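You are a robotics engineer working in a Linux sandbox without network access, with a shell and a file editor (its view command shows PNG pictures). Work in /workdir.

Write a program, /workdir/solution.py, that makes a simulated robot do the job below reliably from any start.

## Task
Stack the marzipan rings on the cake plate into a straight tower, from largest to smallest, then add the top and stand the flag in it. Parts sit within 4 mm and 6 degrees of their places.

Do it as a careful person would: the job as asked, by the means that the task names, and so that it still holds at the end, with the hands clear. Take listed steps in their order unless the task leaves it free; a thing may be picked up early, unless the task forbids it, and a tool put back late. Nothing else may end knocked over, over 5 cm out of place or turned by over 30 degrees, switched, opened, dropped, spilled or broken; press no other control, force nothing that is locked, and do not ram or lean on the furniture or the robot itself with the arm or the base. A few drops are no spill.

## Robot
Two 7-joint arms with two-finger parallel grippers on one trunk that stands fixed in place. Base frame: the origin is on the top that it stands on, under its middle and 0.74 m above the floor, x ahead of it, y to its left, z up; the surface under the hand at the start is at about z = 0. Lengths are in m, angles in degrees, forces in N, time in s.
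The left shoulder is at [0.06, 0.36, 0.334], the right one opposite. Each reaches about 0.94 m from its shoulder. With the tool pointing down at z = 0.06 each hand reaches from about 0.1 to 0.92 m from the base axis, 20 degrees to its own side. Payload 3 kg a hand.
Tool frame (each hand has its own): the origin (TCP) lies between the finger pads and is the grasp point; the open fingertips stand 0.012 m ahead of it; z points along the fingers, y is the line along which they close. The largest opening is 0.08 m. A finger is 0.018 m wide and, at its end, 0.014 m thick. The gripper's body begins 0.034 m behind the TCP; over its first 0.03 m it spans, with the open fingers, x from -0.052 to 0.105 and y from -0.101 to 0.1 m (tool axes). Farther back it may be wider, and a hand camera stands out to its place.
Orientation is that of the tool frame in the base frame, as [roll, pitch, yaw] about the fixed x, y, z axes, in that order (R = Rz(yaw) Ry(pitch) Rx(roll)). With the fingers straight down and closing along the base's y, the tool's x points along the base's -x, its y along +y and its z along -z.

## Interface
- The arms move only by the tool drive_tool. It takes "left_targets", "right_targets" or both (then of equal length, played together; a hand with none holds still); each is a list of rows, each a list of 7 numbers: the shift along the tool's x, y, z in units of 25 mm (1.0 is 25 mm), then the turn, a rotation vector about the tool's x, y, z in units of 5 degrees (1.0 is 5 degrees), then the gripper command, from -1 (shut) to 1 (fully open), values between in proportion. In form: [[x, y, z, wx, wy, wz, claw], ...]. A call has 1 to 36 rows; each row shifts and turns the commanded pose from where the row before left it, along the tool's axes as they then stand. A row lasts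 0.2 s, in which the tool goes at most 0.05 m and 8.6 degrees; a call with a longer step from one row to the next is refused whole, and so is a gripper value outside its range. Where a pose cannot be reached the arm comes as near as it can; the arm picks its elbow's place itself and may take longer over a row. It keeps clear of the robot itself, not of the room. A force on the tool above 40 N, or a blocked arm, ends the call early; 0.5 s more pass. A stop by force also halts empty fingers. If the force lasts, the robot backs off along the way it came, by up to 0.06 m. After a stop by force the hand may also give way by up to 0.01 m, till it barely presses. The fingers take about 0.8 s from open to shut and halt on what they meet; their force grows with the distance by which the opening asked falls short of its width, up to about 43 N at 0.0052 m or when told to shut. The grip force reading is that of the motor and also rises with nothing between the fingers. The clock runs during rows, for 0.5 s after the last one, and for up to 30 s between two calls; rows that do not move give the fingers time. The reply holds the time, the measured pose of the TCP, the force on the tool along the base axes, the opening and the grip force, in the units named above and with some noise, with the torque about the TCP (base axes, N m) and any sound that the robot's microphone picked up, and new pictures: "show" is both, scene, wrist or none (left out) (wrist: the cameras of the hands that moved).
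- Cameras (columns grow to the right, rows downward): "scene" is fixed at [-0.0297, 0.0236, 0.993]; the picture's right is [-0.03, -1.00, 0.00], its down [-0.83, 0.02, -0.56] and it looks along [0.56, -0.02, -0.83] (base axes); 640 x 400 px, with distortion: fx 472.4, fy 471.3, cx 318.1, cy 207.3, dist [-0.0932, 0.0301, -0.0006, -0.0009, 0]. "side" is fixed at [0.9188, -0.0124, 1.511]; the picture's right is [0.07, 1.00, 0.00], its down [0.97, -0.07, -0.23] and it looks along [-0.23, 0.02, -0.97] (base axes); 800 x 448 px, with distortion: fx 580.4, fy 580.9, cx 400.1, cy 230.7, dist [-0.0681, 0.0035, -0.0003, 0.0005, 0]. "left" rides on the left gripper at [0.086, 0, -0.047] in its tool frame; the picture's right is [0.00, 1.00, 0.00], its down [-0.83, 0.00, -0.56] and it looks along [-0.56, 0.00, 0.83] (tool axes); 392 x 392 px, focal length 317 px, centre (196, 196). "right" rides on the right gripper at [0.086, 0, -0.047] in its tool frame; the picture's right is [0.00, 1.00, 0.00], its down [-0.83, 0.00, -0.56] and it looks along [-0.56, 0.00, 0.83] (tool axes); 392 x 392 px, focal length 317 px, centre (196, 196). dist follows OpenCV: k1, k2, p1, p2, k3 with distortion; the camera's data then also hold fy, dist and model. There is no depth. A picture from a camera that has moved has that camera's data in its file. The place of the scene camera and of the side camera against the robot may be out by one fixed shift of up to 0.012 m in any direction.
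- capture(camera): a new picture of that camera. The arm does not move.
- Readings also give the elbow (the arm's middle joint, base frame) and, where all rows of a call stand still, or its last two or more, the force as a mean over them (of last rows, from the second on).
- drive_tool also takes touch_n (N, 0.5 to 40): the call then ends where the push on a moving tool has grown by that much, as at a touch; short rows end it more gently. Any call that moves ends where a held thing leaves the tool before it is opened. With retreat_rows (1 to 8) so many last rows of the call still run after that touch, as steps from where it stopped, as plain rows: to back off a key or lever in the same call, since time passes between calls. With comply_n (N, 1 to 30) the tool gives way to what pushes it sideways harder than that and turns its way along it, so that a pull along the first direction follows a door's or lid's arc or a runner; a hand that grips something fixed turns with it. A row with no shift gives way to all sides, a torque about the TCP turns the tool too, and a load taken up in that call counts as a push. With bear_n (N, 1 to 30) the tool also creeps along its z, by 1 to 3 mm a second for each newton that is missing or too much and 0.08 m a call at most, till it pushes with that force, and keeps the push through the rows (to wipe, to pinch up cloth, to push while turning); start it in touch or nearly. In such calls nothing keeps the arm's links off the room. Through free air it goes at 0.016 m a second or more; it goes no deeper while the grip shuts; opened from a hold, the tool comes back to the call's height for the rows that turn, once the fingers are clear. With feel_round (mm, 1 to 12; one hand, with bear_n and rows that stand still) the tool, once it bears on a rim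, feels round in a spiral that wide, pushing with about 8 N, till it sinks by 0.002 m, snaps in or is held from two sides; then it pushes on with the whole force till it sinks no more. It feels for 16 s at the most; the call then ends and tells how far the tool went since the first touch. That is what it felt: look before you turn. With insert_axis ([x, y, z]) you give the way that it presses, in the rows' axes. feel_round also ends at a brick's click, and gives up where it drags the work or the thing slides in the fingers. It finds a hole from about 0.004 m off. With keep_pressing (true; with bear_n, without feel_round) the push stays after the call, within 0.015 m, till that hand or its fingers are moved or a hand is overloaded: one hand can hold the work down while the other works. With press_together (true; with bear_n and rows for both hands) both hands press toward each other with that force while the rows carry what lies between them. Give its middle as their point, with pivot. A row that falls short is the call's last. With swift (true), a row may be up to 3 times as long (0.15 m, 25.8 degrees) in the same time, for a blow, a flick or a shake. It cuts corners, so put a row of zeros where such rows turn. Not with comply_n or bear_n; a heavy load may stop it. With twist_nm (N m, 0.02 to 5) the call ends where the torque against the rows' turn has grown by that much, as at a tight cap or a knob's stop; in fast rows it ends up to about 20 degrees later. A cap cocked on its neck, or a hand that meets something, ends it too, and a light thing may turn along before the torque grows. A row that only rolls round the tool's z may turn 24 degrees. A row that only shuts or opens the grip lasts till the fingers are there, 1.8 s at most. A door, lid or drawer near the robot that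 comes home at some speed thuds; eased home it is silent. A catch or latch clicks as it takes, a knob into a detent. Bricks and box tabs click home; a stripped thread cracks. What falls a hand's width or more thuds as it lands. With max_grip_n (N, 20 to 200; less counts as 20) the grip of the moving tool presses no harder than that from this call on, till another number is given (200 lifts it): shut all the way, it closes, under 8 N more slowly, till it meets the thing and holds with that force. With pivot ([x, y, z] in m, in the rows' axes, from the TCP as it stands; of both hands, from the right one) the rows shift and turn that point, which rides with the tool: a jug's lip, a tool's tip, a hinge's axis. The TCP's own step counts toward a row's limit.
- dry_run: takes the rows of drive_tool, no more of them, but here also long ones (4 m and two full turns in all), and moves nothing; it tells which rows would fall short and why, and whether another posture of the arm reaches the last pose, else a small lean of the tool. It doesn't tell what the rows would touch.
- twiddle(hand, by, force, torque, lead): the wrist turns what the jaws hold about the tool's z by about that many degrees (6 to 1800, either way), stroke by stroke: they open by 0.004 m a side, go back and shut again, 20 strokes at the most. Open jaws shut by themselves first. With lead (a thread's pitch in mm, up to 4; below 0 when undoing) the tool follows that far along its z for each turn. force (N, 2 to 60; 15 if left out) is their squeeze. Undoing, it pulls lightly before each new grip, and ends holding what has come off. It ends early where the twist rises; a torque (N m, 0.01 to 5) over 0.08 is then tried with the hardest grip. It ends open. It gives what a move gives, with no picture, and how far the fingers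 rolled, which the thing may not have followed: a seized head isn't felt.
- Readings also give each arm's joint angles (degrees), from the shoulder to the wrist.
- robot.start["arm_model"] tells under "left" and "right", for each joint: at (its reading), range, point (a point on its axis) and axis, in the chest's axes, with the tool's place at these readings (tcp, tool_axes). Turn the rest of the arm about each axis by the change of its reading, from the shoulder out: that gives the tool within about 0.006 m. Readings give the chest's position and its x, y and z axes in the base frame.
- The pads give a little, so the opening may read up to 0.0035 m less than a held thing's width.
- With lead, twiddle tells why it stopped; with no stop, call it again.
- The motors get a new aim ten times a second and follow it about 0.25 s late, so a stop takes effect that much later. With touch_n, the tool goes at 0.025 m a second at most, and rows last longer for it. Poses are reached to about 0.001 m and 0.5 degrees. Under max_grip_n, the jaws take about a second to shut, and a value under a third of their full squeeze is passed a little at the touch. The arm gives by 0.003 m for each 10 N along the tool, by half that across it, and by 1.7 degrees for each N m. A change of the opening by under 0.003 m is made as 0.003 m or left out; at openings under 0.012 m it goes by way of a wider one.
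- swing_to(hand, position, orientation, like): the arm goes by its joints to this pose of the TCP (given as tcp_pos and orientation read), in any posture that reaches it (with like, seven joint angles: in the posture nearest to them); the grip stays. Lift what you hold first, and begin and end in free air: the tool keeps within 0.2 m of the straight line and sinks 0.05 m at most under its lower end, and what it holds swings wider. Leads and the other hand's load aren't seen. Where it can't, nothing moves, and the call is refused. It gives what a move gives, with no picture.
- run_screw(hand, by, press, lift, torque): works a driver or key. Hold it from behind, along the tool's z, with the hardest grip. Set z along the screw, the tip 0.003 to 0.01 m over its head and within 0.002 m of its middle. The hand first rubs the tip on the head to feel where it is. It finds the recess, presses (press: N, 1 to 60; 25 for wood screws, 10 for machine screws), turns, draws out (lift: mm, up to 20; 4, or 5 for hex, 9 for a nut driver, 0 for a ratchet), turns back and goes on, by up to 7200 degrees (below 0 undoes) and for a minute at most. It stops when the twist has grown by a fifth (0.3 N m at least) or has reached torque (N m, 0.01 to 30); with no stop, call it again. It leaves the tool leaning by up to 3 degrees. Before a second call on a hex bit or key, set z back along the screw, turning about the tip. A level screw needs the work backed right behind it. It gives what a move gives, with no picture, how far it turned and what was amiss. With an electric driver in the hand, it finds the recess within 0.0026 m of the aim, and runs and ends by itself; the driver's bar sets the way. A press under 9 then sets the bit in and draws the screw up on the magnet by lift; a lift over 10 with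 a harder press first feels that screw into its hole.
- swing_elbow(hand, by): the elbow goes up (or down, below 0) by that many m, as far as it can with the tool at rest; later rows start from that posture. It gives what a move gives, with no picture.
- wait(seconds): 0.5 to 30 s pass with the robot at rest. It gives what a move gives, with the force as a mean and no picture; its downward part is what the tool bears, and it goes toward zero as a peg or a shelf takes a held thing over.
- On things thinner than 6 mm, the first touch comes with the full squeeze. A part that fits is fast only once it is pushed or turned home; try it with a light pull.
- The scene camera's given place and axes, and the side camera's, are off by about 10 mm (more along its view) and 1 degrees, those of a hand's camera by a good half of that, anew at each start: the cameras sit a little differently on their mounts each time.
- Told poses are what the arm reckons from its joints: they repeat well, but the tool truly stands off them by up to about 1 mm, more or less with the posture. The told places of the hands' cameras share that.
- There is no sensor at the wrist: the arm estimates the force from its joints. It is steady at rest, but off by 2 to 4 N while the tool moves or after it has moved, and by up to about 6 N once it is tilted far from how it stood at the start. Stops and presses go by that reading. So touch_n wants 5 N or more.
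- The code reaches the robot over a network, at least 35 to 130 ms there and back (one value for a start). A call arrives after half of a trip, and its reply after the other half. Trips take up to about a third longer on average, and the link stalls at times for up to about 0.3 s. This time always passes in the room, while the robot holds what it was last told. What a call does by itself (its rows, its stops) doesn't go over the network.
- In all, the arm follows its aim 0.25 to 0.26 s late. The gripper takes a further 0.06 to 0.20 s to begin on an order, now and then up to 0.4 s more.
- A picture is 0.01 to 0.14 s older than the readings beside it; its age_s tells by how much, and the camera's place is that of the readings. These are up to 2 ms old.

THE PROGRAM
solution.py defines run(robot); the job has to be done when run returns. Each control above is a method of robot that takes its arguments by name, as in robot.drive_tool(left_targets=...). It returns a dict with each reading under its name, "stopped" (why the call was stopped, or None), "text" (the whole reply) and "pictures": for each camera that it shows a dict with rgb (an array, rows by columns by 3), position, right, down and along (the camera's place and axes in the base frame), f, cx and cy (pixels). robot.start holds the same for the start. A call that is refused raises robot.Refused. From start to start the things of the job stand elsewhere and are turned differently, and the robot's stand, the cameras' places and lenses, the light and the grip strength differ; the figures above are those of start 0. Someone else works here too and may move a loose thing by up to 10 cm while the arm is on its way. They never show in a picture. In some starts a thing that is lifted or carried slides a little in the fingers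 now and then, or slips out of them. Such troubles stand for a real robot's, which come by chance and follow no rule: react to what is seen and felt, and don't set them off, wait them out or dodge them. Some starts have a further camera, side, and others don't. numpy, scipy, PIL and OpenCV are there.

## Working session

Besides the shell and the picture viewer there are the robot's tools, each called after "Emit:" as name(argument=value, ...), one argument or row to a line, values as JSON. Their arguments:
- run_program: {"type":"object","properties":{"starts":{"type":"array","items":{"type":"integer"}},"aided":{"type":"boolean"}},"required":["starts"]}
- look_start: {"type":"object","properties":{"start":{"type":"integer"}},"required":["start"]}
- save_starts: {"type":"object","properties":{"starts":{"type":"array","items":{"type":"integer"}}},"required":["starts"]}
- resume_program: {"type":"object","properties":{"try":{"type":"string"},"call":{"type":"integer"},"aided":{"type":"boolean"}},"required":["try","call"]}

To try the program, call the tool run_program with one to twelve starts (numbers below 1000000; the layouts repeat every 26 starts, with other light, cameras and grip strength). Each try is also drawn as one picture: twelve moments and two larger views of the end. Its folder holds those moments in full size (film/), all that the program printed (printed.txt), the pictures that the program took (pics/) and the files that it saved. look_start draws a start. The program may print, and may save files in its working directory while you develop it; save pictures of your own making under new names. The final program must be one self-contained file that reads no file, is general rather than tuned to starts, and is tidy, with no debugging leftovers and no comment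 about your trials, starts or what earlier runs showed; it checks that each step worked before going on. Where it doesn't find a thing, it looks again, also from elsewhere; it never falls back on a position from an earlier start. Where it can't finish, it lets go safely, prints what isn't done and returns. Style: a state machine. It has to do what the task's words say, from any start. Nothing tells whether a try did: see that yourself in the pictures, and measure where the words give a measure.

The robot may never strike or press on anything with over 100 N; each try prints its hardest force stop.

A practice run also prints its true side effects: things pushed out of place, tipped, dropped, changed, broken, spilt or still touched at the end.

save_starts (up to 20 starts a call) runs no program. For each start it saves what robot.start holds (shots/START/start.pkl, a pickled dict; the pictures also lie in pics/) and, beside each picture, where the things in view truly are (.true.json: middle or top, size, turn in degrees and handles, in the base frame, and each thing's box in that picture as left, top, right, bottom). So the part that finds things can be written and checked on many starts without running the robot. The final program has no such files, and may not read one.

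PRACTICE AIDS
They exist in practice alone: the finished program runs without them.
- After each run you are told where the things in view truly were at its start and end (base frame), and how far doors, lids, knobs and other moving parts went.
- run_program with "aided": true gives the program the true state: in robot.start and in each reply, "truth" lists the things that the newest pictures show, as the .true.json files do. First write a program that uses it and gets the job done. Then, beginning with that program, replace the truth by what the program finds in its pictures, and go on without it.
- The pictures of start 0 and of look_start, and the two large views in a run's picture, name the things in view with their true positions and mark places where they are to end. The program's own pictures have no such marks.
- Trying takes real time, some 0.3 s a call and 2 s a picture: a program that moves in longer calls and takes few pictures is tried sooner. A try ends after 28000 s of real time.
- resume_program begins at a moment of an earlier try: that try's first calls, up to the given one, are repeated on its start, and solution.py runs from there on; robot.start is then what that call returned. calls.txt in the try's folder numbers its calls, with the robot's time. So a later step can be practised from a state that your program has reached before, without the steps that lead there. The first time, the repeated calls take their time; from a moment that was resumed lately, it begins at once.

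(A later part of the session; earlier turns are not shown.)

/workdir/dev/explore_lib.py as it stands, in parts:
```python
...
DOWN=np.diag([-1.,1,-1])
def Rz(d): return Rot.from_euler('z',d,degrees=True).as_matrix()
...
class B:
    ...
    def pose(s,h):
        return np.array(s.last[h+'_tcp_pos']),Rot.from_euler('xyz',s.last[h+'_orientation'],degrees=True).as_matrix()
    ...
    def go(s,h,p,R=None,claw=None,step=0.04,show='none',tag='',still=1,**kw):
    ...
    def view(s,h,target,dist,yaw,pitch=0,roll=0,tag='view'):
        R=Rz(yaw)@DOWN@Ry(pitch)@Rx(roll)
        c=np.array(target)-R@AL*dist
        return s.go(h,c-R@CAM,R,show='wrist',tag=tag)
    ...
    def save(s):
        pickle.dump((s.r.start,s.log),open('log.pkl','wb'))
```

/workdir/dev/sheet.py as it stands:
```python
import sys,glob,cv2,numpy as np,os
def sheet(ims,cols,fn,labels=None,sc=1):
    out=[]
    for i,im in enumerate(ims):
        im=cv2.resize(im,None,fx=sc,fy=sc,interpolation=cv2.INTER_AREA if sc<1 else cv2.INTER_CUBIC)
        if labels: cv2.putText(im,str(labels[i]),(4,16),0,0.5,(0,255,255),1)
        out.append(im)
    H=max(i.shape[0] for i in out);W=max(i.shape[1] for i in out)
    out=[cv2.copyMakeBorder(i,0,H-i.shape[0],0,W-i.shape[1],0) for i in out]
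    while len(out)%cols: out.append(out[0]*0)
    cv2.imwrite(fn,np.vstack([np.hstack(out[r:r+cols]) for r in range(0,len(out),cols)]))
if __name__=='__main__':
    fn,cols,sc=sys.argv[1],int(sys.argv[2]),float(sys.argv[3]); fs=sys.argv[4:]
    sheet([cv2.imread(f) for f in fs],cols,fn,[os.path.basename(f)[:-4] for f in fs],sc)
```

View /workdir/v/a.png

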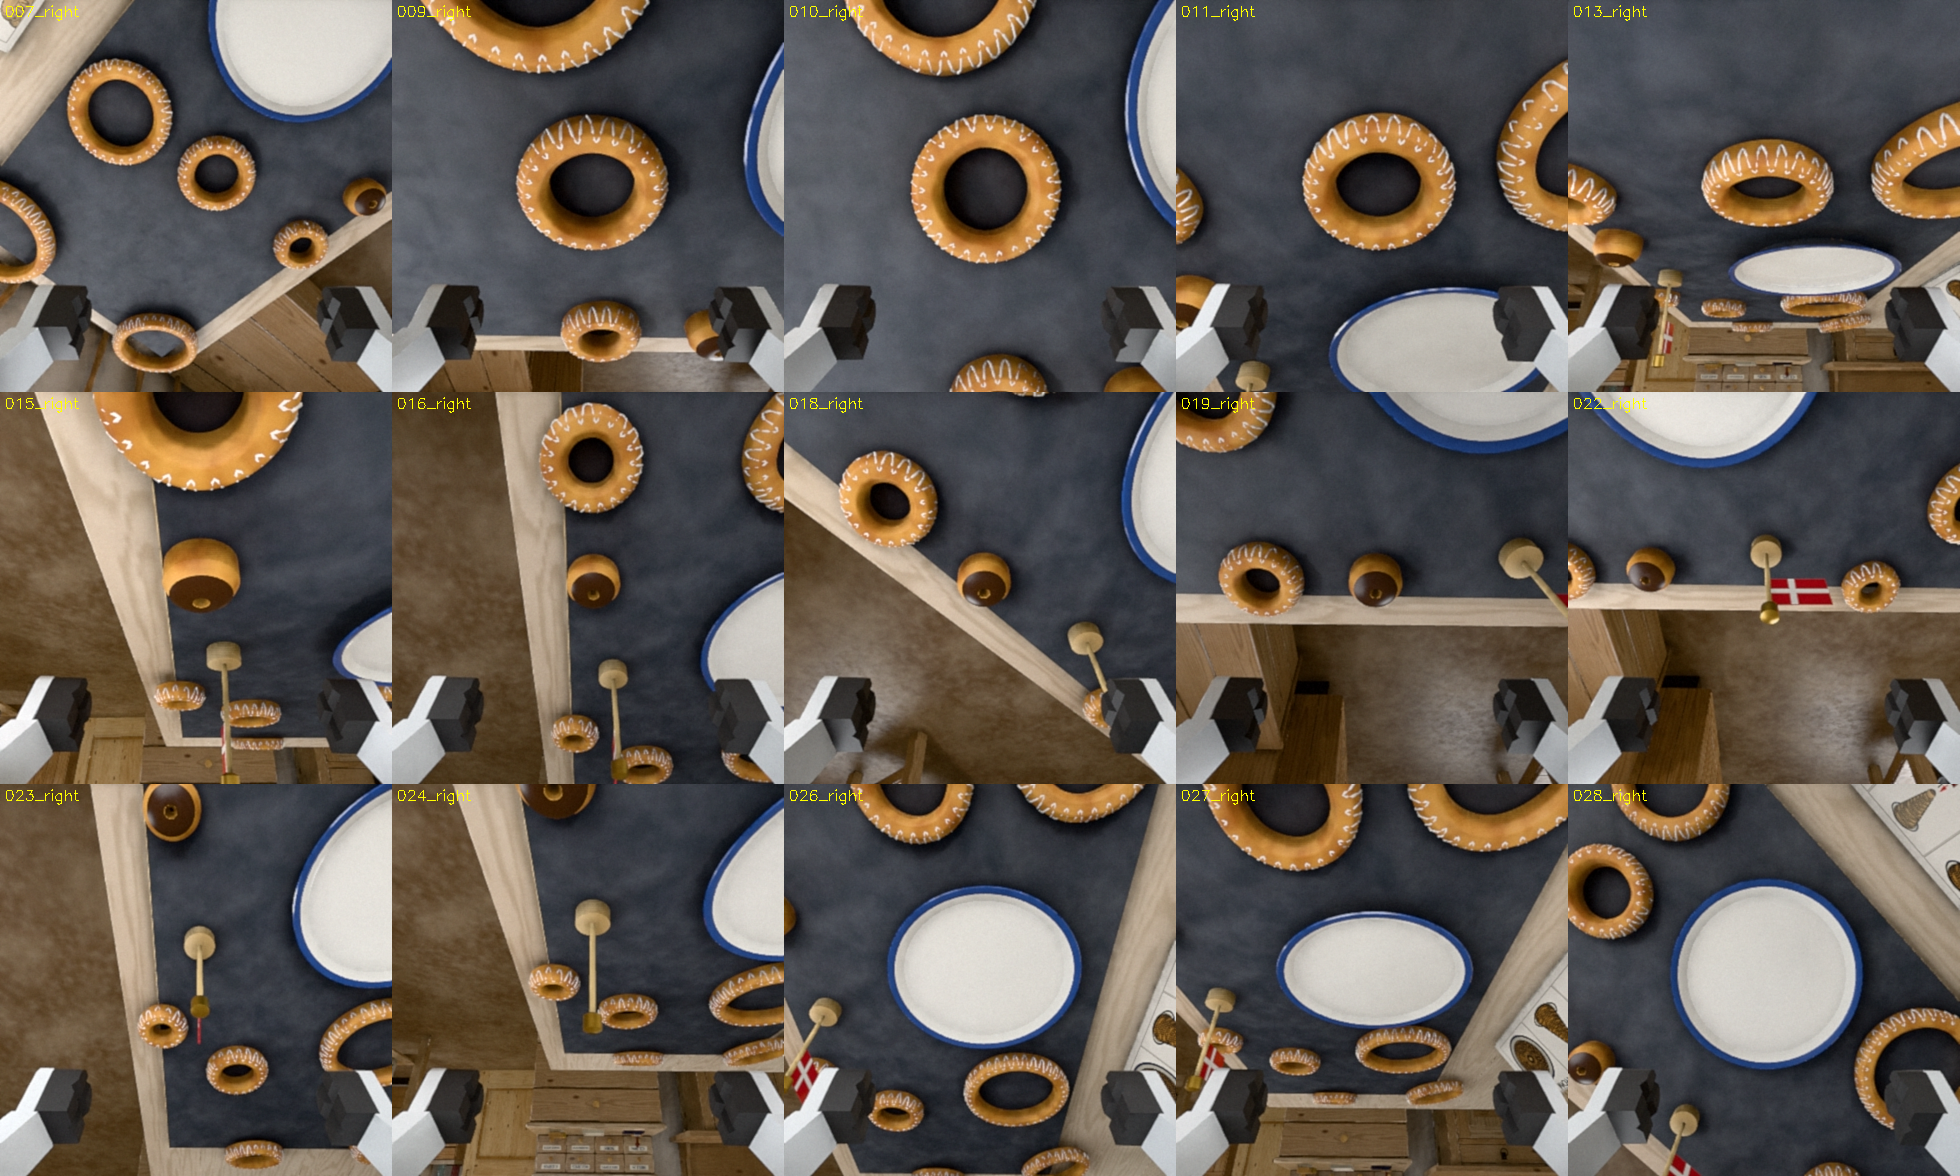

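View /workdir/v/b.png

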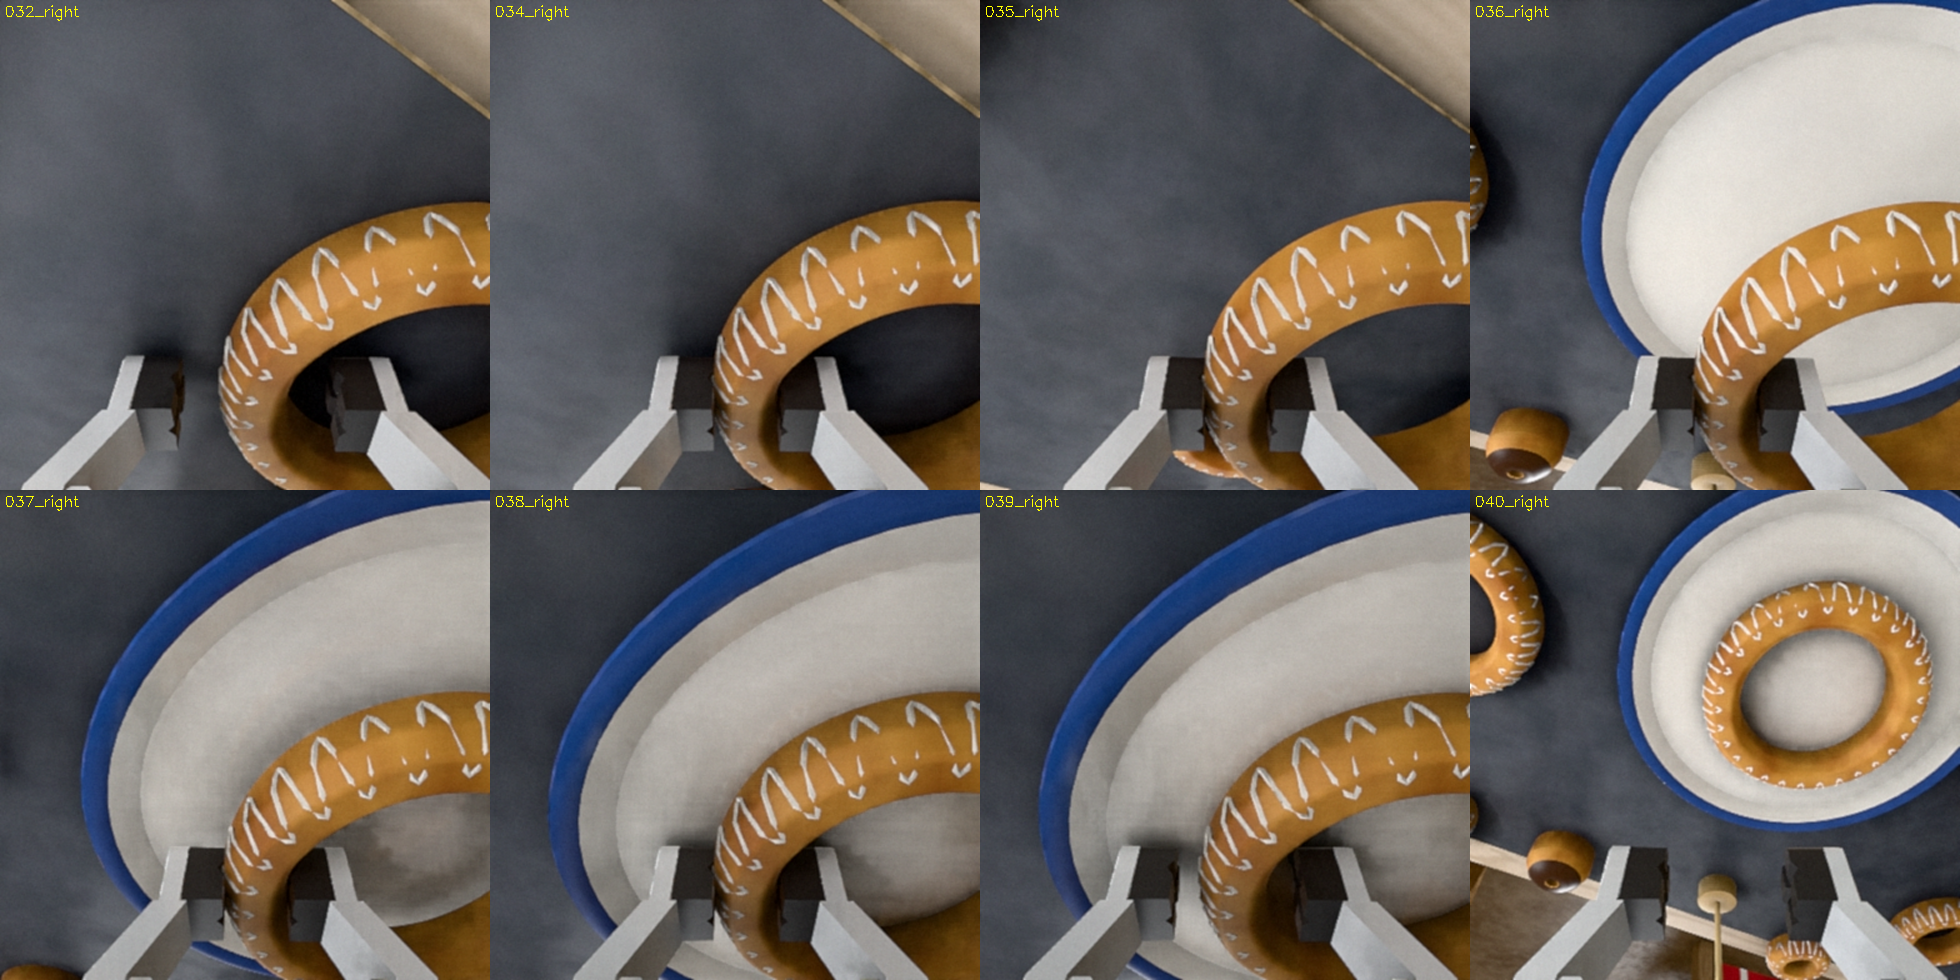

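View /workdir/runs/004_start0/film.png

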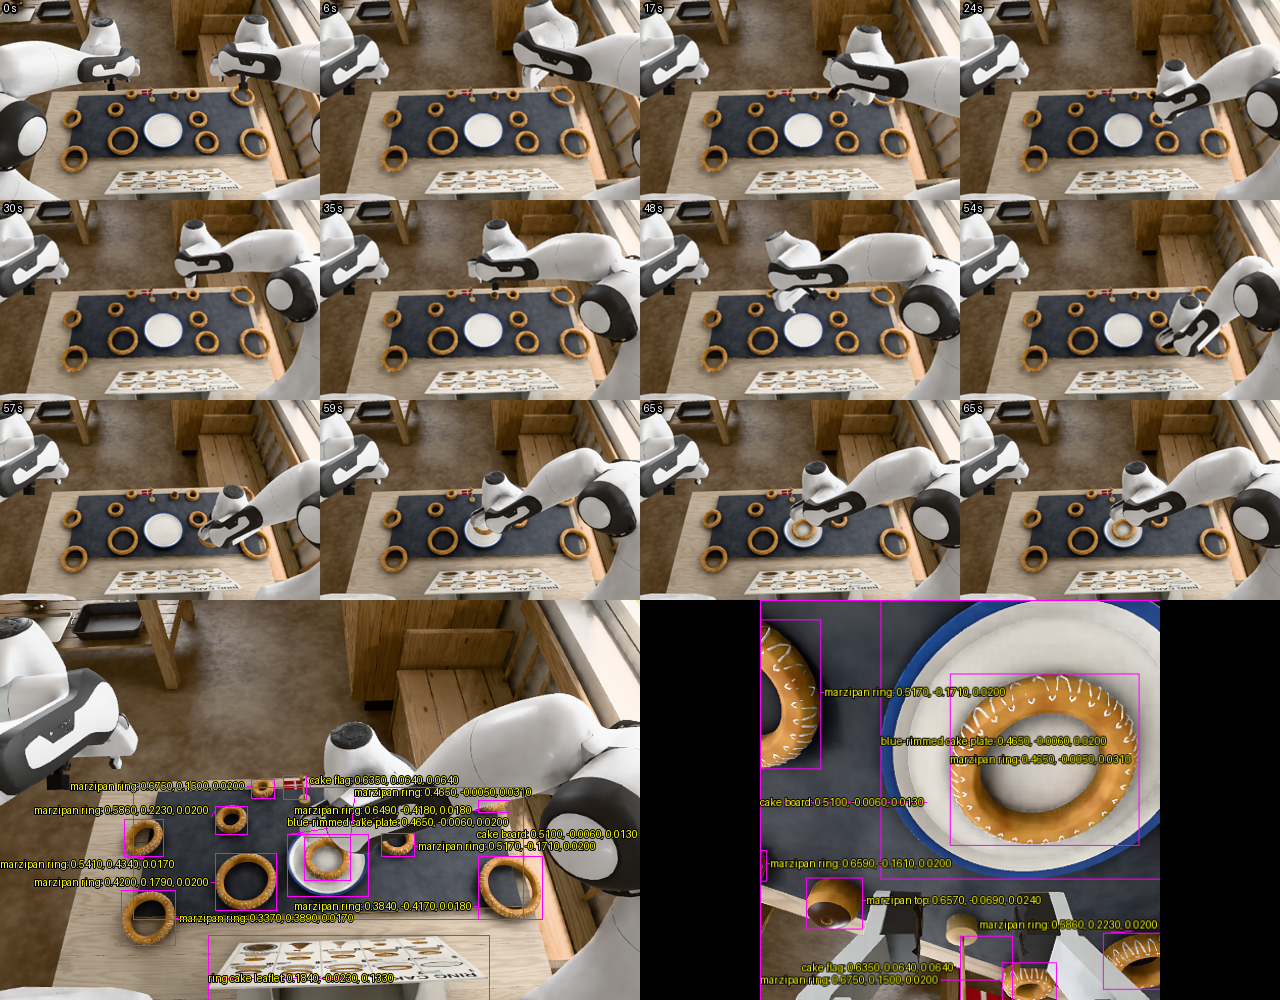

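```bash
cd /workdir; cat > /tmp/a.py <<'E'
import sys; sys.path.insert(0,'dev')
from sheet import *
import pickle
from scipy.spatial.transform import Rotation as Rot
P='runs/004_start0/pics/%03d_right.png'
def crop(n,x,y,w,h,s): return cv2.resize(cv2.imread(P%n)[y:y+h,x:x+w],None,fx=s,fy=s,interpolation=cv2.INTER_CUBIC)
sheet([crop(15,150,135,100,100,6),crop(23,120,0,100,66,6),crop(24,150,105,100,150,4),crop(22,170,135,100,100,6),crop(13,125,120,150,120,4),crop(23,150,135,100,130,4.6)],3,'v/z.png')
st,log=pickle.load(open('runs/004_start0/log.pkl','rb'))
for tag,r in [('s',st)]+log:
    for h in ['left','right']:
        if h in r['pictures']:
            p=r['pictures'][h]; R=Rot.from_euler('xyz',r[h+'_orientation'],degrees=True).as_matrix()
            print(tag,h,np.round(R.T@(p['position']-r[h+'_tcp_pos'])*1000,2),np.round(R.T@p['along'],4),np.round(R.T@p['right'],4),p['age_s'])
print(log[-3][1]['text'])
E
python3 /tmp/a.py
```

```text
s left [ 85.22   0.6  -48.65] [-5.621e-01  1.000e-04  8.272e-01] [-0.e+00  1.e+00 -1.e-04] 0.025
s right [ 85.9   -1.15 -46.7 ] [-5.626e-01  8.000e-04  8.267e-01] [ 8.e-04  1.e+00 -3.e-04] 0.043
view right [ 85.42  -0.82 -46.63] [-5.632e-01  5.000e-04  8.262e-01] [ 6.e-04  1.e+00 -2.e-04] 0.035
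view right [ 85.93  -0.56 -46.52] [-5.630e-01 -3.000e-04  8.265e-01] [-9.e-04  1.e+00 -4.e-04] 0.028
view right [ 86.48   0.27 -46.25] [-5.621e-01 -5.000e-04  8.270e-01] [-3.e-04  1.e+00  5.e-04] 0.021
view right [ 85.86   1.07 -46.53] [-0.5625 -0.001   0.8268] [-5.e-04  1.e+00  8.e-04] 0.048
view right [ 85.37  -0.63 -46.62] [-5.622e-01  3.000e-04  8.270e-01] [-1.e-04  1.e+00 -5.e-04] 0.05
view right [ 86.01  -1.03 -46.6 ] [-5.628e-01  8.000e-04  8.266e-01] [ 6.e-04  1.e+00 -6.e-04] 0.043
view right [ 85.22  -0.72 -46.77] [-5.626e-01  8.000e-04  8.266e-01] [ 6.e-04  1.e+00 -5.e-04] 0.036
view right [ 86.59   0.1  -46.25] [-5.624e-01  6.000e-04  8.268e-01] [ 4.e-04  1.e+00 -3.e-04] 0.039
view right [ 87.01  -0.1  -47.13] [-5.625e-01  8.000e-04  8.268e-01] [ 8.e-04  1.e+00 -5.e-04] 0.042
view right [ 86.77   0.15 -47.04] [-0.5629 -0.001   0.8266] [-4.e-04  1.e+00  9.e-04] 0.051
view right [ 86.38   0.19 -46.25] [-5.629e-01 -8.000e-04  8.266e-01] [-6.e-04  1.e+00  7.e-04] 0.044
view right [ 86.41  -0.64 -46.3 ] [-5.632e-01 -7.000e-04  8.263e-01] [-6.0000e-04  1.0001e+00  3.0000e-04] 0.047
view right [ 85.81  -0.79 -46.5 ] [-5.620e-01  3.000e-04  8.271e-01] [7.e-04 1.e+00 3.e-04] 0.05
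view right [ 85.89  -0.67 -46.55] [-5.625e-01 -1.000e-04  8.267e-01] [-6.e-04  1.e+00 -4.e-04] 0.027
view right [ 86.6    0.27 -46.6 ] [-5.622e-01 -3.000e-04  8.270e-01] [-4.e-04  1.e+00  2.e-04] 0.02
view right [ 8.686e+01 -2.000e-02 -4.682e+01] [-5.627e-01 -7.000e-04  8.267e-01] [-1.e-04  1.e+00  8.e-04] 0.023
view right [ 86.62   0.32 -46.35] [-0.5633  0.001   0.8263] [ 1.e-03  1.e+00 -5.e-04] 0.026
view right [ 86.61  -0.11 -46.88] [-5.625e-01 -5.000e-04  8.267e-01] [7.0e-04 1.0e+00 1.1e-03] 0.019
view right [ 85.98  -0.4  -46.52] [-5.629e-01 -4.000e-04  8.266e-01] [1.e-04 1.e+00 4.e-04] 0.045
view right [ 85.86  -0.79 -46.4 ] [-5.634e-01 -2.000e-04  8.262e-01] [1.e-04 1.e+00 3.e-04] 0.038
above right [ 86.55  -0.69 -46.45] [-5.621e-01  6.000e-04  8.271e-01] [ 1.e-03  1.e+00 -1.e-04] 0.041
at right [ 86.06  -0.82 -46.4 ] [-5.627e-01 -2.000e-04  8.267e-01] [2.e-04 1.e+00 4.e-04] 0.034
shut right [ 86.24  -0.46 -46.3 ] [-5.634e-01 -2.000e-04  8.263e-01] [-7.000e-04  9.999e-01 -1.000e-04] 0.027
lift right [ 86.19  -0.37 -46.4 ] [-5.623e-01  1.000e-04  8.269e-01] [-1.000e-04  9.999e-01 -3.000e-04] 0.02
over right [ 86.24  -0.73 -46.45] [-5.629e-01  4.000e-04  8.266e-01] [1.e-03 1.e+00 1.e-04] 0.033
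near right [ 86.52  -0.67 -46.3 ] [-5.625e-01  5.000e-04  8.268e-01] [ 8.e-04  1.e+00 -0.e+00] 0.046
touch right [ 86.2   -0.73 -46.7 ] [-5.626e-01  7.000e-04  8.268e-01] [ 8.000e-04  9.999e-01 -3.000e-04] 0.036
open right [ 86.34  -0.66 -46.45] [-5.633e-01  4.000e-04  8.262e-01] [1.1e-03 1.0e+00 2.0e-04] 0.029
up right [ 86.48  -0.65 -46.3 ] [-5.631e-01 -6.000e-04  8.264e-01] [-6.e-04  1.e+00  2.e-04] 0.022
time_s: 62.3
left_tcp_pos: [0.5004, 0.4198, 0.3501]
left_orientation: [-180.0, 0.1, 180.0]
left_contact_force: [1.7, 2.9, 1.0]
left_torque: [-0.45, 0.16, 0.04]
left_finger_gap: 0.08
left_grasp_force: 0.1
left_joint angles: [0.3, -18.8, -7.4, 135.9, -2.7, 62.7, -5.5]
left_elbow: [0.0361, 0.371, 0.66]
right_tcp_pos: [0.4863, -0.0428, 0.0357]
right_orientation: [179.8, 0.2, -150.2]
right_contact_force: [0.8, -1.0, 0.7]
right_torque: [-0.02, 0.11, -0.03]
right_finger_gap: 0.0167
right_grasp_force: 18.0
right_joint angles: [16.6, 30.8, 17.4, 128.7, -22.5, 23.0, 22.6]
right_elbow: [0.2731, -0.2711, 0.5649]
right joints allow a turn about the tool's z of: [150.0, -260.0]
chest position: [-0.0002, 0.0001, 0.3343]
chest axes: [[1.0, 0.0, 0.0], [0.0, 1.0, 0.0], [0.0, 0.0, 1.0]]
stopped in row 7 (right hand): the force on the tool changed by as much as was asked; the commanded pose now lies on the row's line, as far along as the tool got
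```

View /workdir/v/z.png

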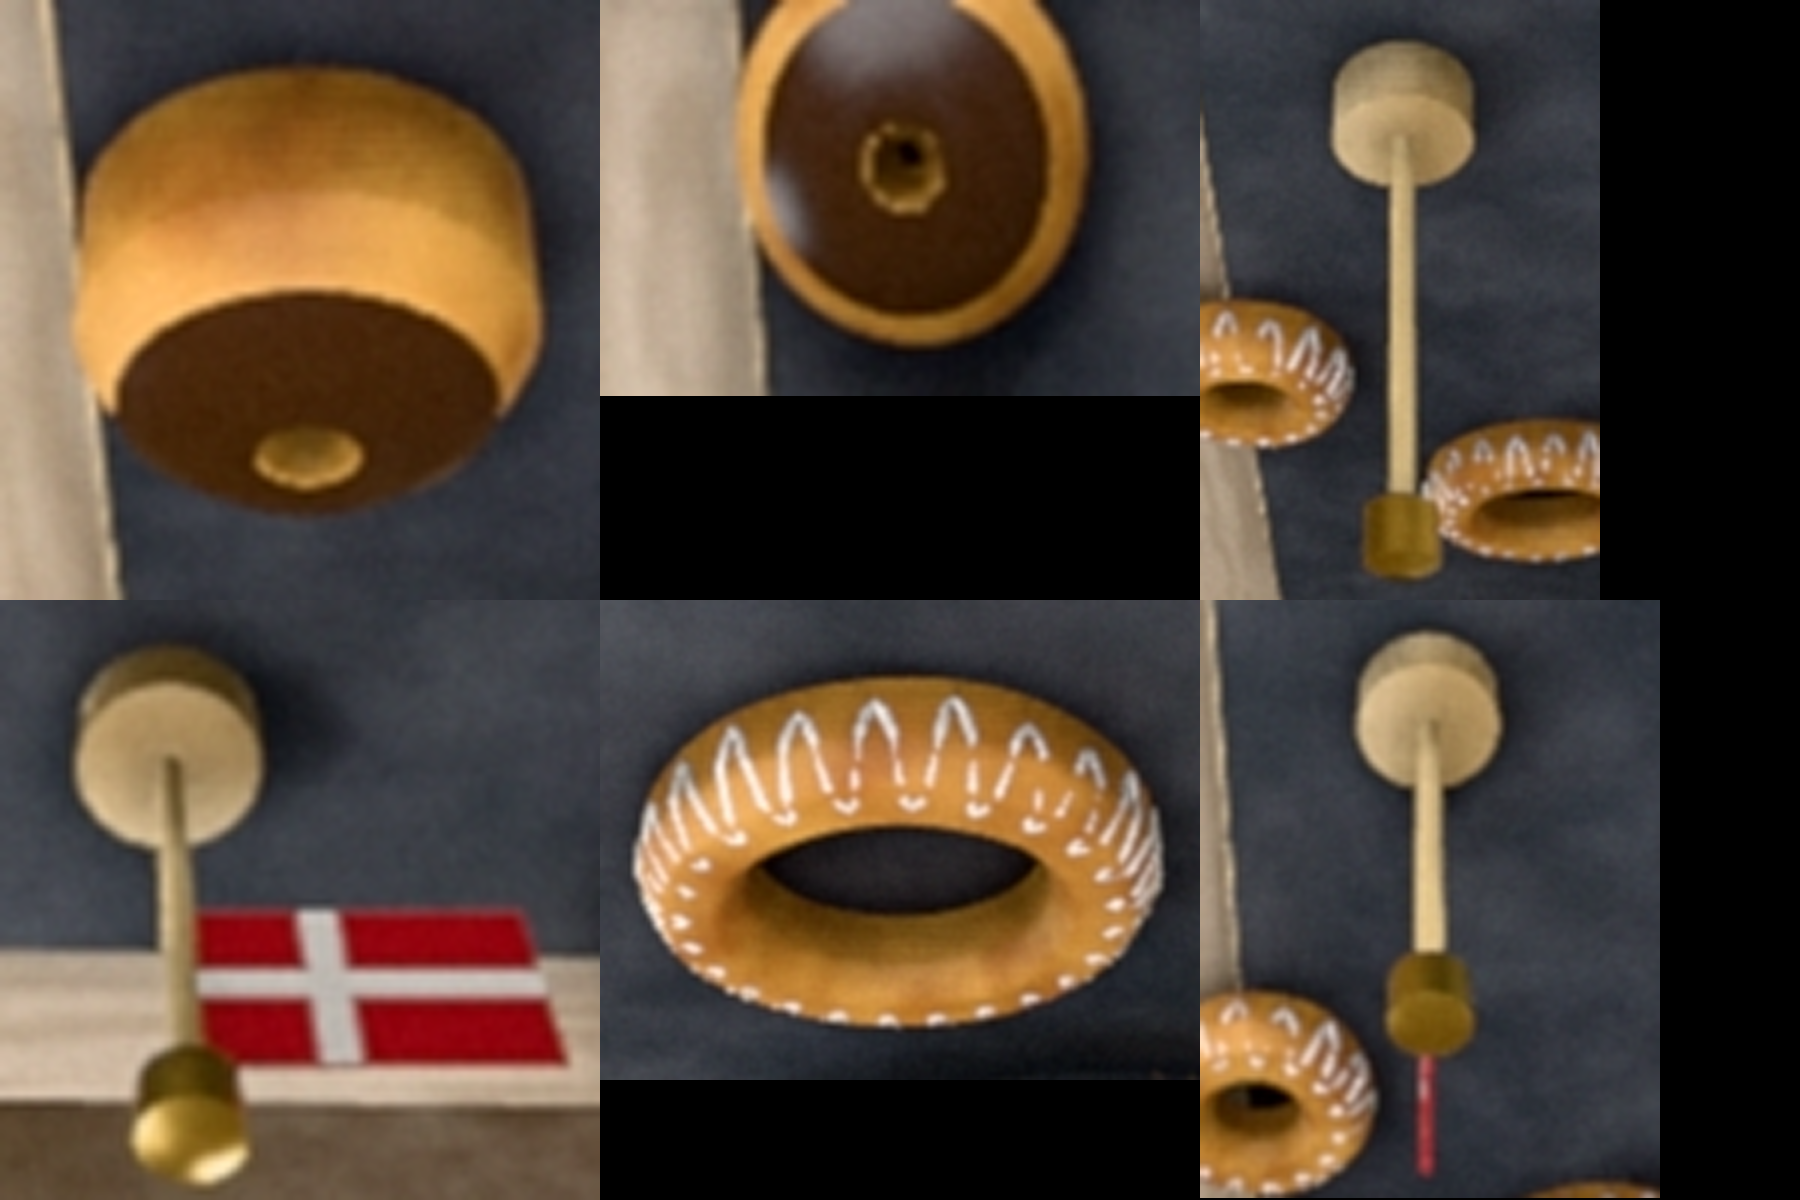

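```bash
cd /workdir; cat > dev/shapefit.py <<'E'
import sys; sys.path.insert(0,'dev')
import numpy as np, cv2, pickle
from scipy.spatial.transform import Rotation as Rot
from scipy.optimize import least_squares
from sheet import sheet
np.set_printoptions(precision=2,suppress=True,linewidth=200)
st,log=pickle.load(open('runs/004_start0/log.pkl','rb'))
MODE=sys.argv[1]
views=[]
for tag,r in log:
    if tag=='view':
        p=r['pictures']['right']; R=np.stack([p['right'],p['down'],p['along']],1); R=Rot.from_matrix(R).as_matrix()
        c=p['position']
        if MODE=='tcp':
            T=R@np.array([[0,-.8267,-.5626],[1,0,0],[0,-.5626,.8267]]).T
            c=np.array(r['right_tcp_pos'])+T@[.086,0,-.0465]
        views.append(dict(R=R,c=c,img=p['rgb'].astype(np.float32)))
T=st['truth']
rings=[(np.array(o['centre']),o['size'][0]/2) for o in T if o['name']=='marzipan ring' and o['tilt']==0 and o['centre'][1]<0]
plate=np.array(T[0]['centre'])
TH=np.radians(np.arange(-90,91,15))
def cam(v,m): return v['R']@Rot.from_rotvec(m[3:6]).as_matrix(), v['c']+v['R']@m[:3]
def proj(P,R,c,m):
    q=(P-c)@R; x=q[:,:2]/q[:,2:]; return 317*(1+m[6])*x*(1+m[7]*(x**2).sum(1,keepdims=True))+195.5
def ringpts(C,Rm,c,h,side,phi):
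    # h: support function at TH for outer / inner side
    d=c-C; rho=d[0]*np.cos(phi)+d[1]*np.sin(phi)
    a=np.arctan2(d[2],rho-Rm); dist=np.hypot(d[2],rho-Rm)
    th=a-side*np.arccos(0.0095/dist)   # normal angle in the meridian plane
    nr,nz=np.cos(th),np.sin(th)
    el=np.arcsin(nz); hh=np.interp(el,TH,h)
    e=np.stack([np.cos(phi),np.sin(phi),0*phi],1)
    N=e*nr[:,None]+np.outer(nz,[0,0,1])
    return C+e*Rm+N*hh[:,None],N,el
def measure(img,uv,n,L,sign=-1):
    s=np.arange(-L-1,L+1.01,.5); t=np.stack([-n[:,1],n[:,0]],1); pr=0
    for k in(-1,0,1):
        X=(uv+k*t)[:,None]+s[None,:,None]*n[:,None]
        pr=pr+cv2.remap(img,X[...,0].astype('f4'),X[...,1].astype('f4'),cv2.INTER_LINEAR)/3
    g=sign*(pr[:,4:]-pr[:,:-4]); s=s[2:-2]
    i=np.clip(g.argmax(1),1,len(s)-2); r=np.arange(len(i)); a,b,c=g[r,i-1],g[r,i],g[r,i+1]
    off=s[i]+.25*(a-c)/np.minimum(a-2*b+c,-1e-6)
    ok=(b>=a)&(b>=c)&(b>25)&(uv>L+2).all(1)&(uv<389-L).all(1)&~((uv[:,1]>275)&(abs(uv[:,0]-200)>95))
    return uv+n*off[:,None],ok
x=np.r_[np.zeros(8),np.concatenate([r[0] for r in rings]),plate[:2],.028,.084,np.full(26,.0095),0]
x0=x.copy(); k=8+3*len(rings)
phi=np.linspace(0,2*np.pi,90,endpoint=False)
def model(x,v,item):
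    R,c=cam(v,x)
    if item[0]=='r':
        _,j,side=item
        P,N,el=ringpts(x[8+3*j:11+3*j],rings[j][1]-.0095,c,x[k+4:k+17] if side>0 else x[k+17:k+30],side,phi)
    else:
        e=np.stack([np.cos(phi),np.sin(phi),0*phi],1); P=x[k:k+3]+e*x[k+3]
        N=np.cross(np.cross([0,0,1],e),P-c); N*=np.sign((N*e).sum(1))[:,None]; el=0*phi
    n=(N@R)[:,:2]; n/=np.linalg.norm(n,axis=1)[:,None]
    uv=proj(P,R,c,x)
    if item[0]=='r': uv=uv+n*x[-1]*1000
    return uv,n,((P-c)@R)[:,2],el
for L in[14,8,4,2.5,2]:
    obs=[]
    for v in views:
        for item in [('r',j,s) for j in range(len(rings)) for s in(1,-1)]+[('p',)]:
            uv,n,z,el=model(x,v,item)
            if item[0]=='r':
                kk=int(317*.0025/max(z.mean(),.05))|1
                im=cv2.morphologyEx(v['img'][...,0]-v['img'][...,2],cv2.MORPH_CLOSE,cv2.getStructuringElement(2,(kk+2,kk+2)))
            else: im=np.ascontiguousarray(v['img'][...,0])
            m,ok=measure(im,uv,n,L); ok&=z>.03
            if ok.sum()>15: obs.append((v,item,m,n,ok))
    def res(x,split=False):
        o=[((model(x,v,it)[0]-m)*n).sum(1)[ok] for v,it,m,n,ok in obs]
        if split: return o
        h=x[k+4:k+30].reshape(2,13)
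        return np.r_[np.concatenate(o),(np.diff(h,2,axis=1)*2000).ravel(),(x[10]-.0197)*1e4,x[6:8]*(1e4 if len(sys.argv)<3 else 0),(h[:,0]-.0085)*1e4,(h[:,-1]-.0085)*1e4]
    x=least_squares(res,x,loss='soft_l1',f_scale=L/6,x_scale=.001,max_nfev=8).x
    r=res(x); print(L,len(r),'mad',np.median(abs(r)))
print('mount',x[:3]*1000,np.degrees(x[3:6]),x[6:8]*100,'bias px',x[-1]*1000)
print('rings',(x-x0)[8:k].reshape(-1,3)*1000); print('plate',x[k:k+4]*1000)
print(np.degrees(TH));print(x[k+4:k+17]*1000);print(x[k+17:k+30]*1000)
o=res(x,True)
print([round(np.median(abs(np.concatenate([r for r,b in zip(o,obs) if b[0] is v] or [[0]]))),2).item() for v in views])
np.save('v/mount.npy',x)
ims=[]
for v in views[3:11]:
    im=cv2.resize(v['img'][...,::-1].astype('u1'),None,fx=2,fy=2,interpolation=cv2.INTER_CUBIC)
    for vv,it,m,n,ok in obs:
        if vv is v:
            for u in model(x,v,it)[0][ok]: cv2.circle(im,tuple(int(a) for a in (u+.5)*2*8-4),8,(0,255,0),-1,cv2.LINE_AA,3)
    ims.append(im)
sheet(ims[1:7],3,'v/a.png',sc=.8)
E
time python3 dev/shapefit.py tcp; python3 dev/shapefit.py told f;  python3 dev/shapefit.py told
```

```text
14 5370 mad 0.454931554525669
8 6167 mad 0.29635803199334065
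4 6203 mad 0.283659788605261
2.5 6147 mad 0.2665181018064829
2 6093 mad 0.26110150026669604
mount [ -3.35   3.31 -13.19] [ 0.    0.09 -0.48] [-0.01 -0.  ] bias px 0.463595635369535
rings [[ 0.13  0.17 -0.3 ]
 [ 0.21 -0.19 -0.16]
 [ 0.26  0.26 -0.39]]
plate [464.74  -5.92  27.72  85.84]
[-90. -75. -60. -45. -30. -15.   0.  15.  30.  45.  60.  75.  90.]
[ 8.5   9.87 11.15 12.19 12.24 11.12  9.18  9.47  8.89  9.36  9.63  9.09  8.5 ]
[ 8.5   9.54 10.49 10.88 10.67  9.49  7.91  7.86  7.8   8.39  8.82  8.71  8.5 ]
[0.17, 0.2, 0.22, 0.32, 0.28, 0.39, 0.31, 0.33, 0.34, 0.27, 0.34, 0.33, 0.34, 0.21, 0.2, 0.22, 0.22, 0.31, 0.32, 0.17]
14 5429 mad 0.5134912968069645
8 6140 mad 0.2860013042625629
4 6194 mad 0.26686374178045297
2.5 6141 mad 0.2506371700827599
2 6081 mad 0.2425233412065696
mount [ -3.29   2.37 -11.98] [-0.02  0.07 -0.49] [-0.05 -0.59] bias px 0.4749699746584812
rings [[ 0.02 -0.62 -0.31]
 [ 0.12 -0.99 -0.16]
 [ 0.15 -0.49 -0.29]]
plate [464.58  -6.61  26.55  85.88]
[-90. -75. -60. -45. -30. -15.   0.  15.  30.  45.  60.  75.  90.]
[ 8.5  10.38 12.18 13.01 12.76 11.41  9.15  9.13  8.42  8.46  8.55  8.51  8.5 ]
[ 8.5  10.01 11.42 11.85 11.14  9.78  7.99  7.55  7.18  7.51  7.85  8.18  8.5 ]
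[0.17, 0.2, 0.21, 0.19, 0.22, 0.43, 0.34, 0.33, 0.4, 0.23, 0.32, 0.27, 0.32, 0.2, 0.24, 0.21, 0.17, 0.25, 0.23, 0.17]
14 5429 mad 0.455421257561893
8 6169 mad 0.2818529895655756
4 6192 mad 0.2613831689016873
2.5 6131 mad 0.2524232788894185
2 6070 mad 0.2452291833580138
mount [ -3.29   2.36 -12.42] [-0.01  0.07 -0.49] [-0. -0.] bias px 0.4775280647835046
rings [[-0.02 -0.59 -0.31]
 [ 0.12 -0.98 -0.17]
 [ 0.15 -0.53 -0.31]]
plate [464.58  -6.62  26.49  85.88]
[-90. -75. -60. -45. -30. -15.   0.  15.  30.  45.  60.  75.  90.]
[ 8.5  10.39 12.19 13.06 12.79 11.46  9.16  9.12  8.38  8.45  8.53  8.5   8.5 ]
[ 8.5  10.03 11.45 11.87 11.18  9.8   7.97  7.52  7.13  7.47  7.83  8.17  8.5 ]
[0.16, 0.19, 0.2, 0.18, 0.21, 0.45, 0.37, 0.35, 0.42, 0.26, 0.34, 0.28, 0.36, 0.22, 0.22, 0.16, 0.17, 0.26, 0.26, 0.16]
real	0m20.479s
user	0m22.847s
sys	0m0.310s
```

View /workdir/v/a.png

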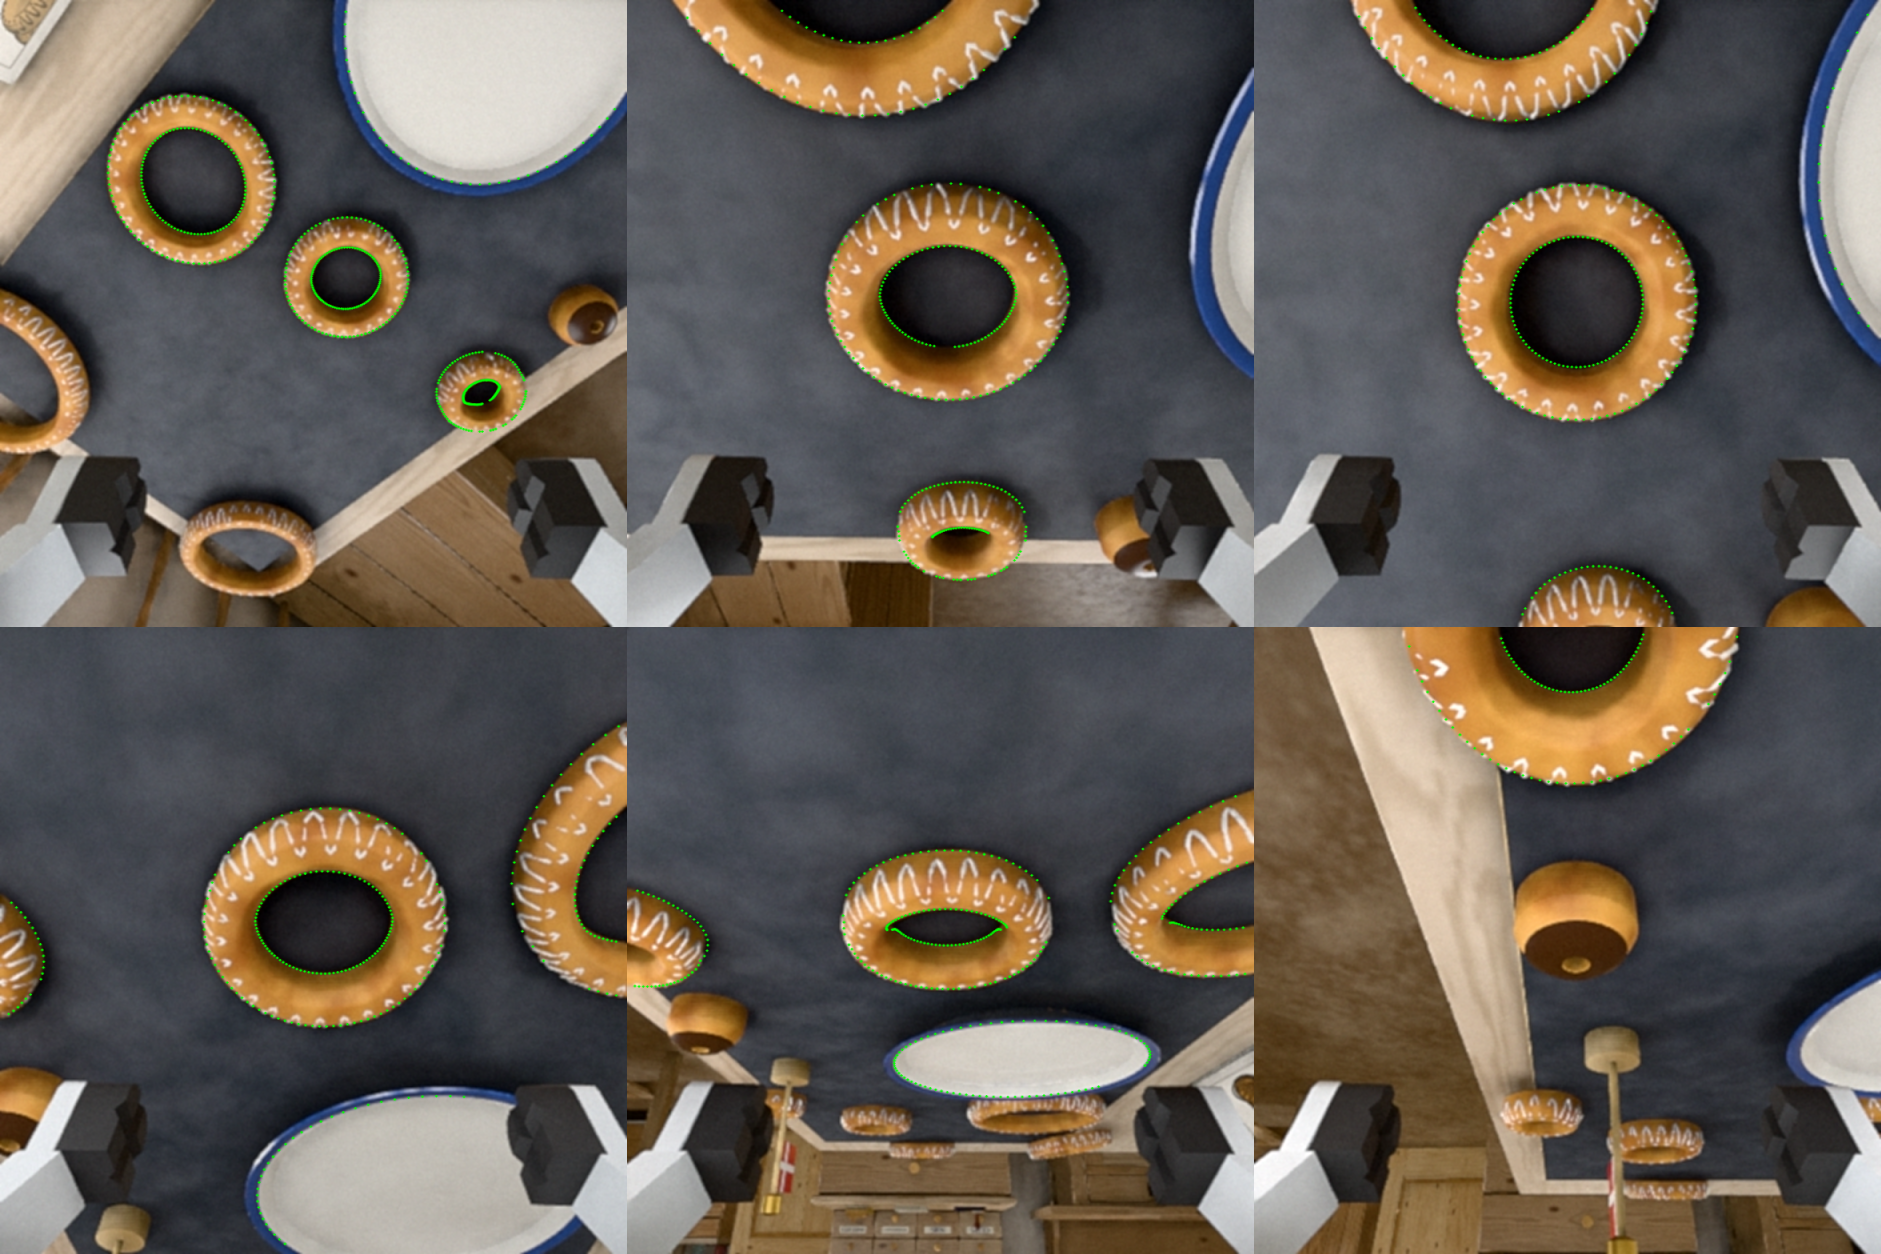

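```bash
cd /workdir; cat dev/explore_lib.py > solution.py; cat >> solution.py <<'E'
def run(robot):
    b=B(robot)
    def get(n,d=None): return [np.array(o['centre']) for o in b.truth if n in o['name'] and (d is None or abs(o['size'][0]-d)<.002)][0]
    def tilt(n,d=None): return [o['tilt'] for o in b.truth if n in o['name'] and (d is None or abs(o['size'][0]-d)<.002)][0]
    park={'left':[0.45,0.45,0.35],'right':[0.45,-0.45,0.35]}
    try:
        plate=get('plate')
        for h,s in(('left',-1),('right',1)): b.go(h,park[h],DOWN)
        for h,s in(('left',-1),('right',1)):
            b.view(h,[0.58,-s*.22,0.02],.53,0,34)
            for yaw,pitch,d,dy in [(90,15,.38,.15),(135,0,.3,.08),(-20,0,.32,.12),(45,-15,.25,0)]:
                b.view(h,plate+[0.03,-s*dy,0],d,s*yaw,pitch)
            b.go(h,park[h],DOWN)
        ztop=0.022
        for i in range(11):
            D=0.145-0.01*i if i<10 else .042
            name=('ring',D) if i<10 else ('top',)
            r=get(*name); h='right' if r[1]<plate[1] else 'left'; s=1 if h=='right' else -1
            wall=D>0.07
            R=DOWN if i<10 else Rz(s*80)@DOWN
            off=np.array([0,-s*(D/2-0.009) if wall else 0,0.0])
            half=.0085 if i<10 else .013
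            b.go(h,[r[0],r[1],max(.17,ztop+.06)],R,claw=-0.05 if wall else 1)
            b.view(h,r,.22,0 if i<10 else s*80,tag='look%d'%i)
            r=get(*name)
            g=r+R@off; g[2]=r[2]-half+0.014
            b.go(h,g+[0,0,.04],R,show='wrist',tag='above%d'%i)
            b.go(h,g,R,step=.02,tag='at')
            b.go(h,g,R,claw=-1,still=6,tag='shut',max_grip_n=20)
            b.go(h,g+[0,0,.04],R,step=.02,show='wrist',tag='lift%d'%i)
            b.go(h,[g[0],g[1],max(.15,ztop+.08)],R)
            R=Rz(s*40)@DOWN
            q=plate+R@off; q[2]=max(.15,ztop+.014+.09)
            b.go(h,q,R,show='wrist',tag='over%d'%i)
            e=get(*name)-plate; e[2]=0; print('held off',e,tilt(*name))
            q=q-e; q[2]=ztop+.014+.008
            b.go(h,q,R,step=.025,show='wrist',tag='near%d'%i)
            q[2]-=.016
            b.go(h,q,R,step=.003,tag='touch',touch_n=5)
            p,_=b.pose(h); print('touch z',p[2]); ztop=p[2]-.014+2*half
            gap=b.last[h+'_finger_gap']
            b.go(h,p,R,claw=min(1,(gap+.014)/.04-1),still=4,tag='open')
            b.go(h,p+[0,0,.05],R,step=.025)
            b.view(h,[plate[0],plate[1],ztop-.01],.21,s*40,tag='check%d'%i)
            b.view(h,[plate[0],plate[1],ztop-.01],.21,s*120,tag='checkb%d'%i)
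            print('placed',get(*name),tilt(*name),get('plate'))
            b.go(h,park[h],DOWN)
        h='right'; f=get('flag')+[0,-.02,0]; R=Rz(90)@DOWN
        b.go(h,[f[0],f[1]-.1,.3],R,claw=-.1)
        b.view(h,f,.24,90,tag='flook'); b.view(h,f,.24,45,tag='flook')
        g=np.array([f[0],f[1],.113])
        b.go(h,g+[0,0,.04],R,show='wrist',tag='fabove')
        b.go(h,g,R,step=.01,show='wrist',tag='fat')
        b.go(h,g,R,claw=-1,still=6,show='wrist',tag='fshut',max_grip_n=20)
        b.go(h,g+[0,0,.04],R,step=.005,show='wrist',tag='flift')
        b.go(h,[g[0],g[1],ztop+.13],R,show='wrist',tag='fup')
        t=get('top'); q=np.array([t[0],t[1],ztop+.102+.02])
        b.go(h,q,R,show='wrist',tag='fover'); print(get('flag'),get('top'),tilt('flag'))
        q[2]-=.016
        b.go(h,q,R,step=.01,show='wrist',tag='fnear')
        b.view('left',[t[0],t[1],ztop+.02],.3,-10,-25,tag='side') if False else None
        q[2]-=.035
        b.go(h,q,R,step=.003,touch_n=6,show='wrist',tag='fin')
        p,_=b.pose(h); print('in z',p[2],ztop,get('flag'),get('top'))
        b.go(h,p,R,claw=-.2,still=4,show='wrist',tag='fopen')
        b.go(h,p+[0,0,.05],R,show='wrist',tag='fclear'); print(get('flag'),tilt('flag'),get('top'))
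        b.view(h,[t[0],t[1],ztop+.04],.26,30,-10,tag='fcheck')
        b.go(h,park[h],DOWN)
    finally: b.save()
E
```

```text
(no output)
```

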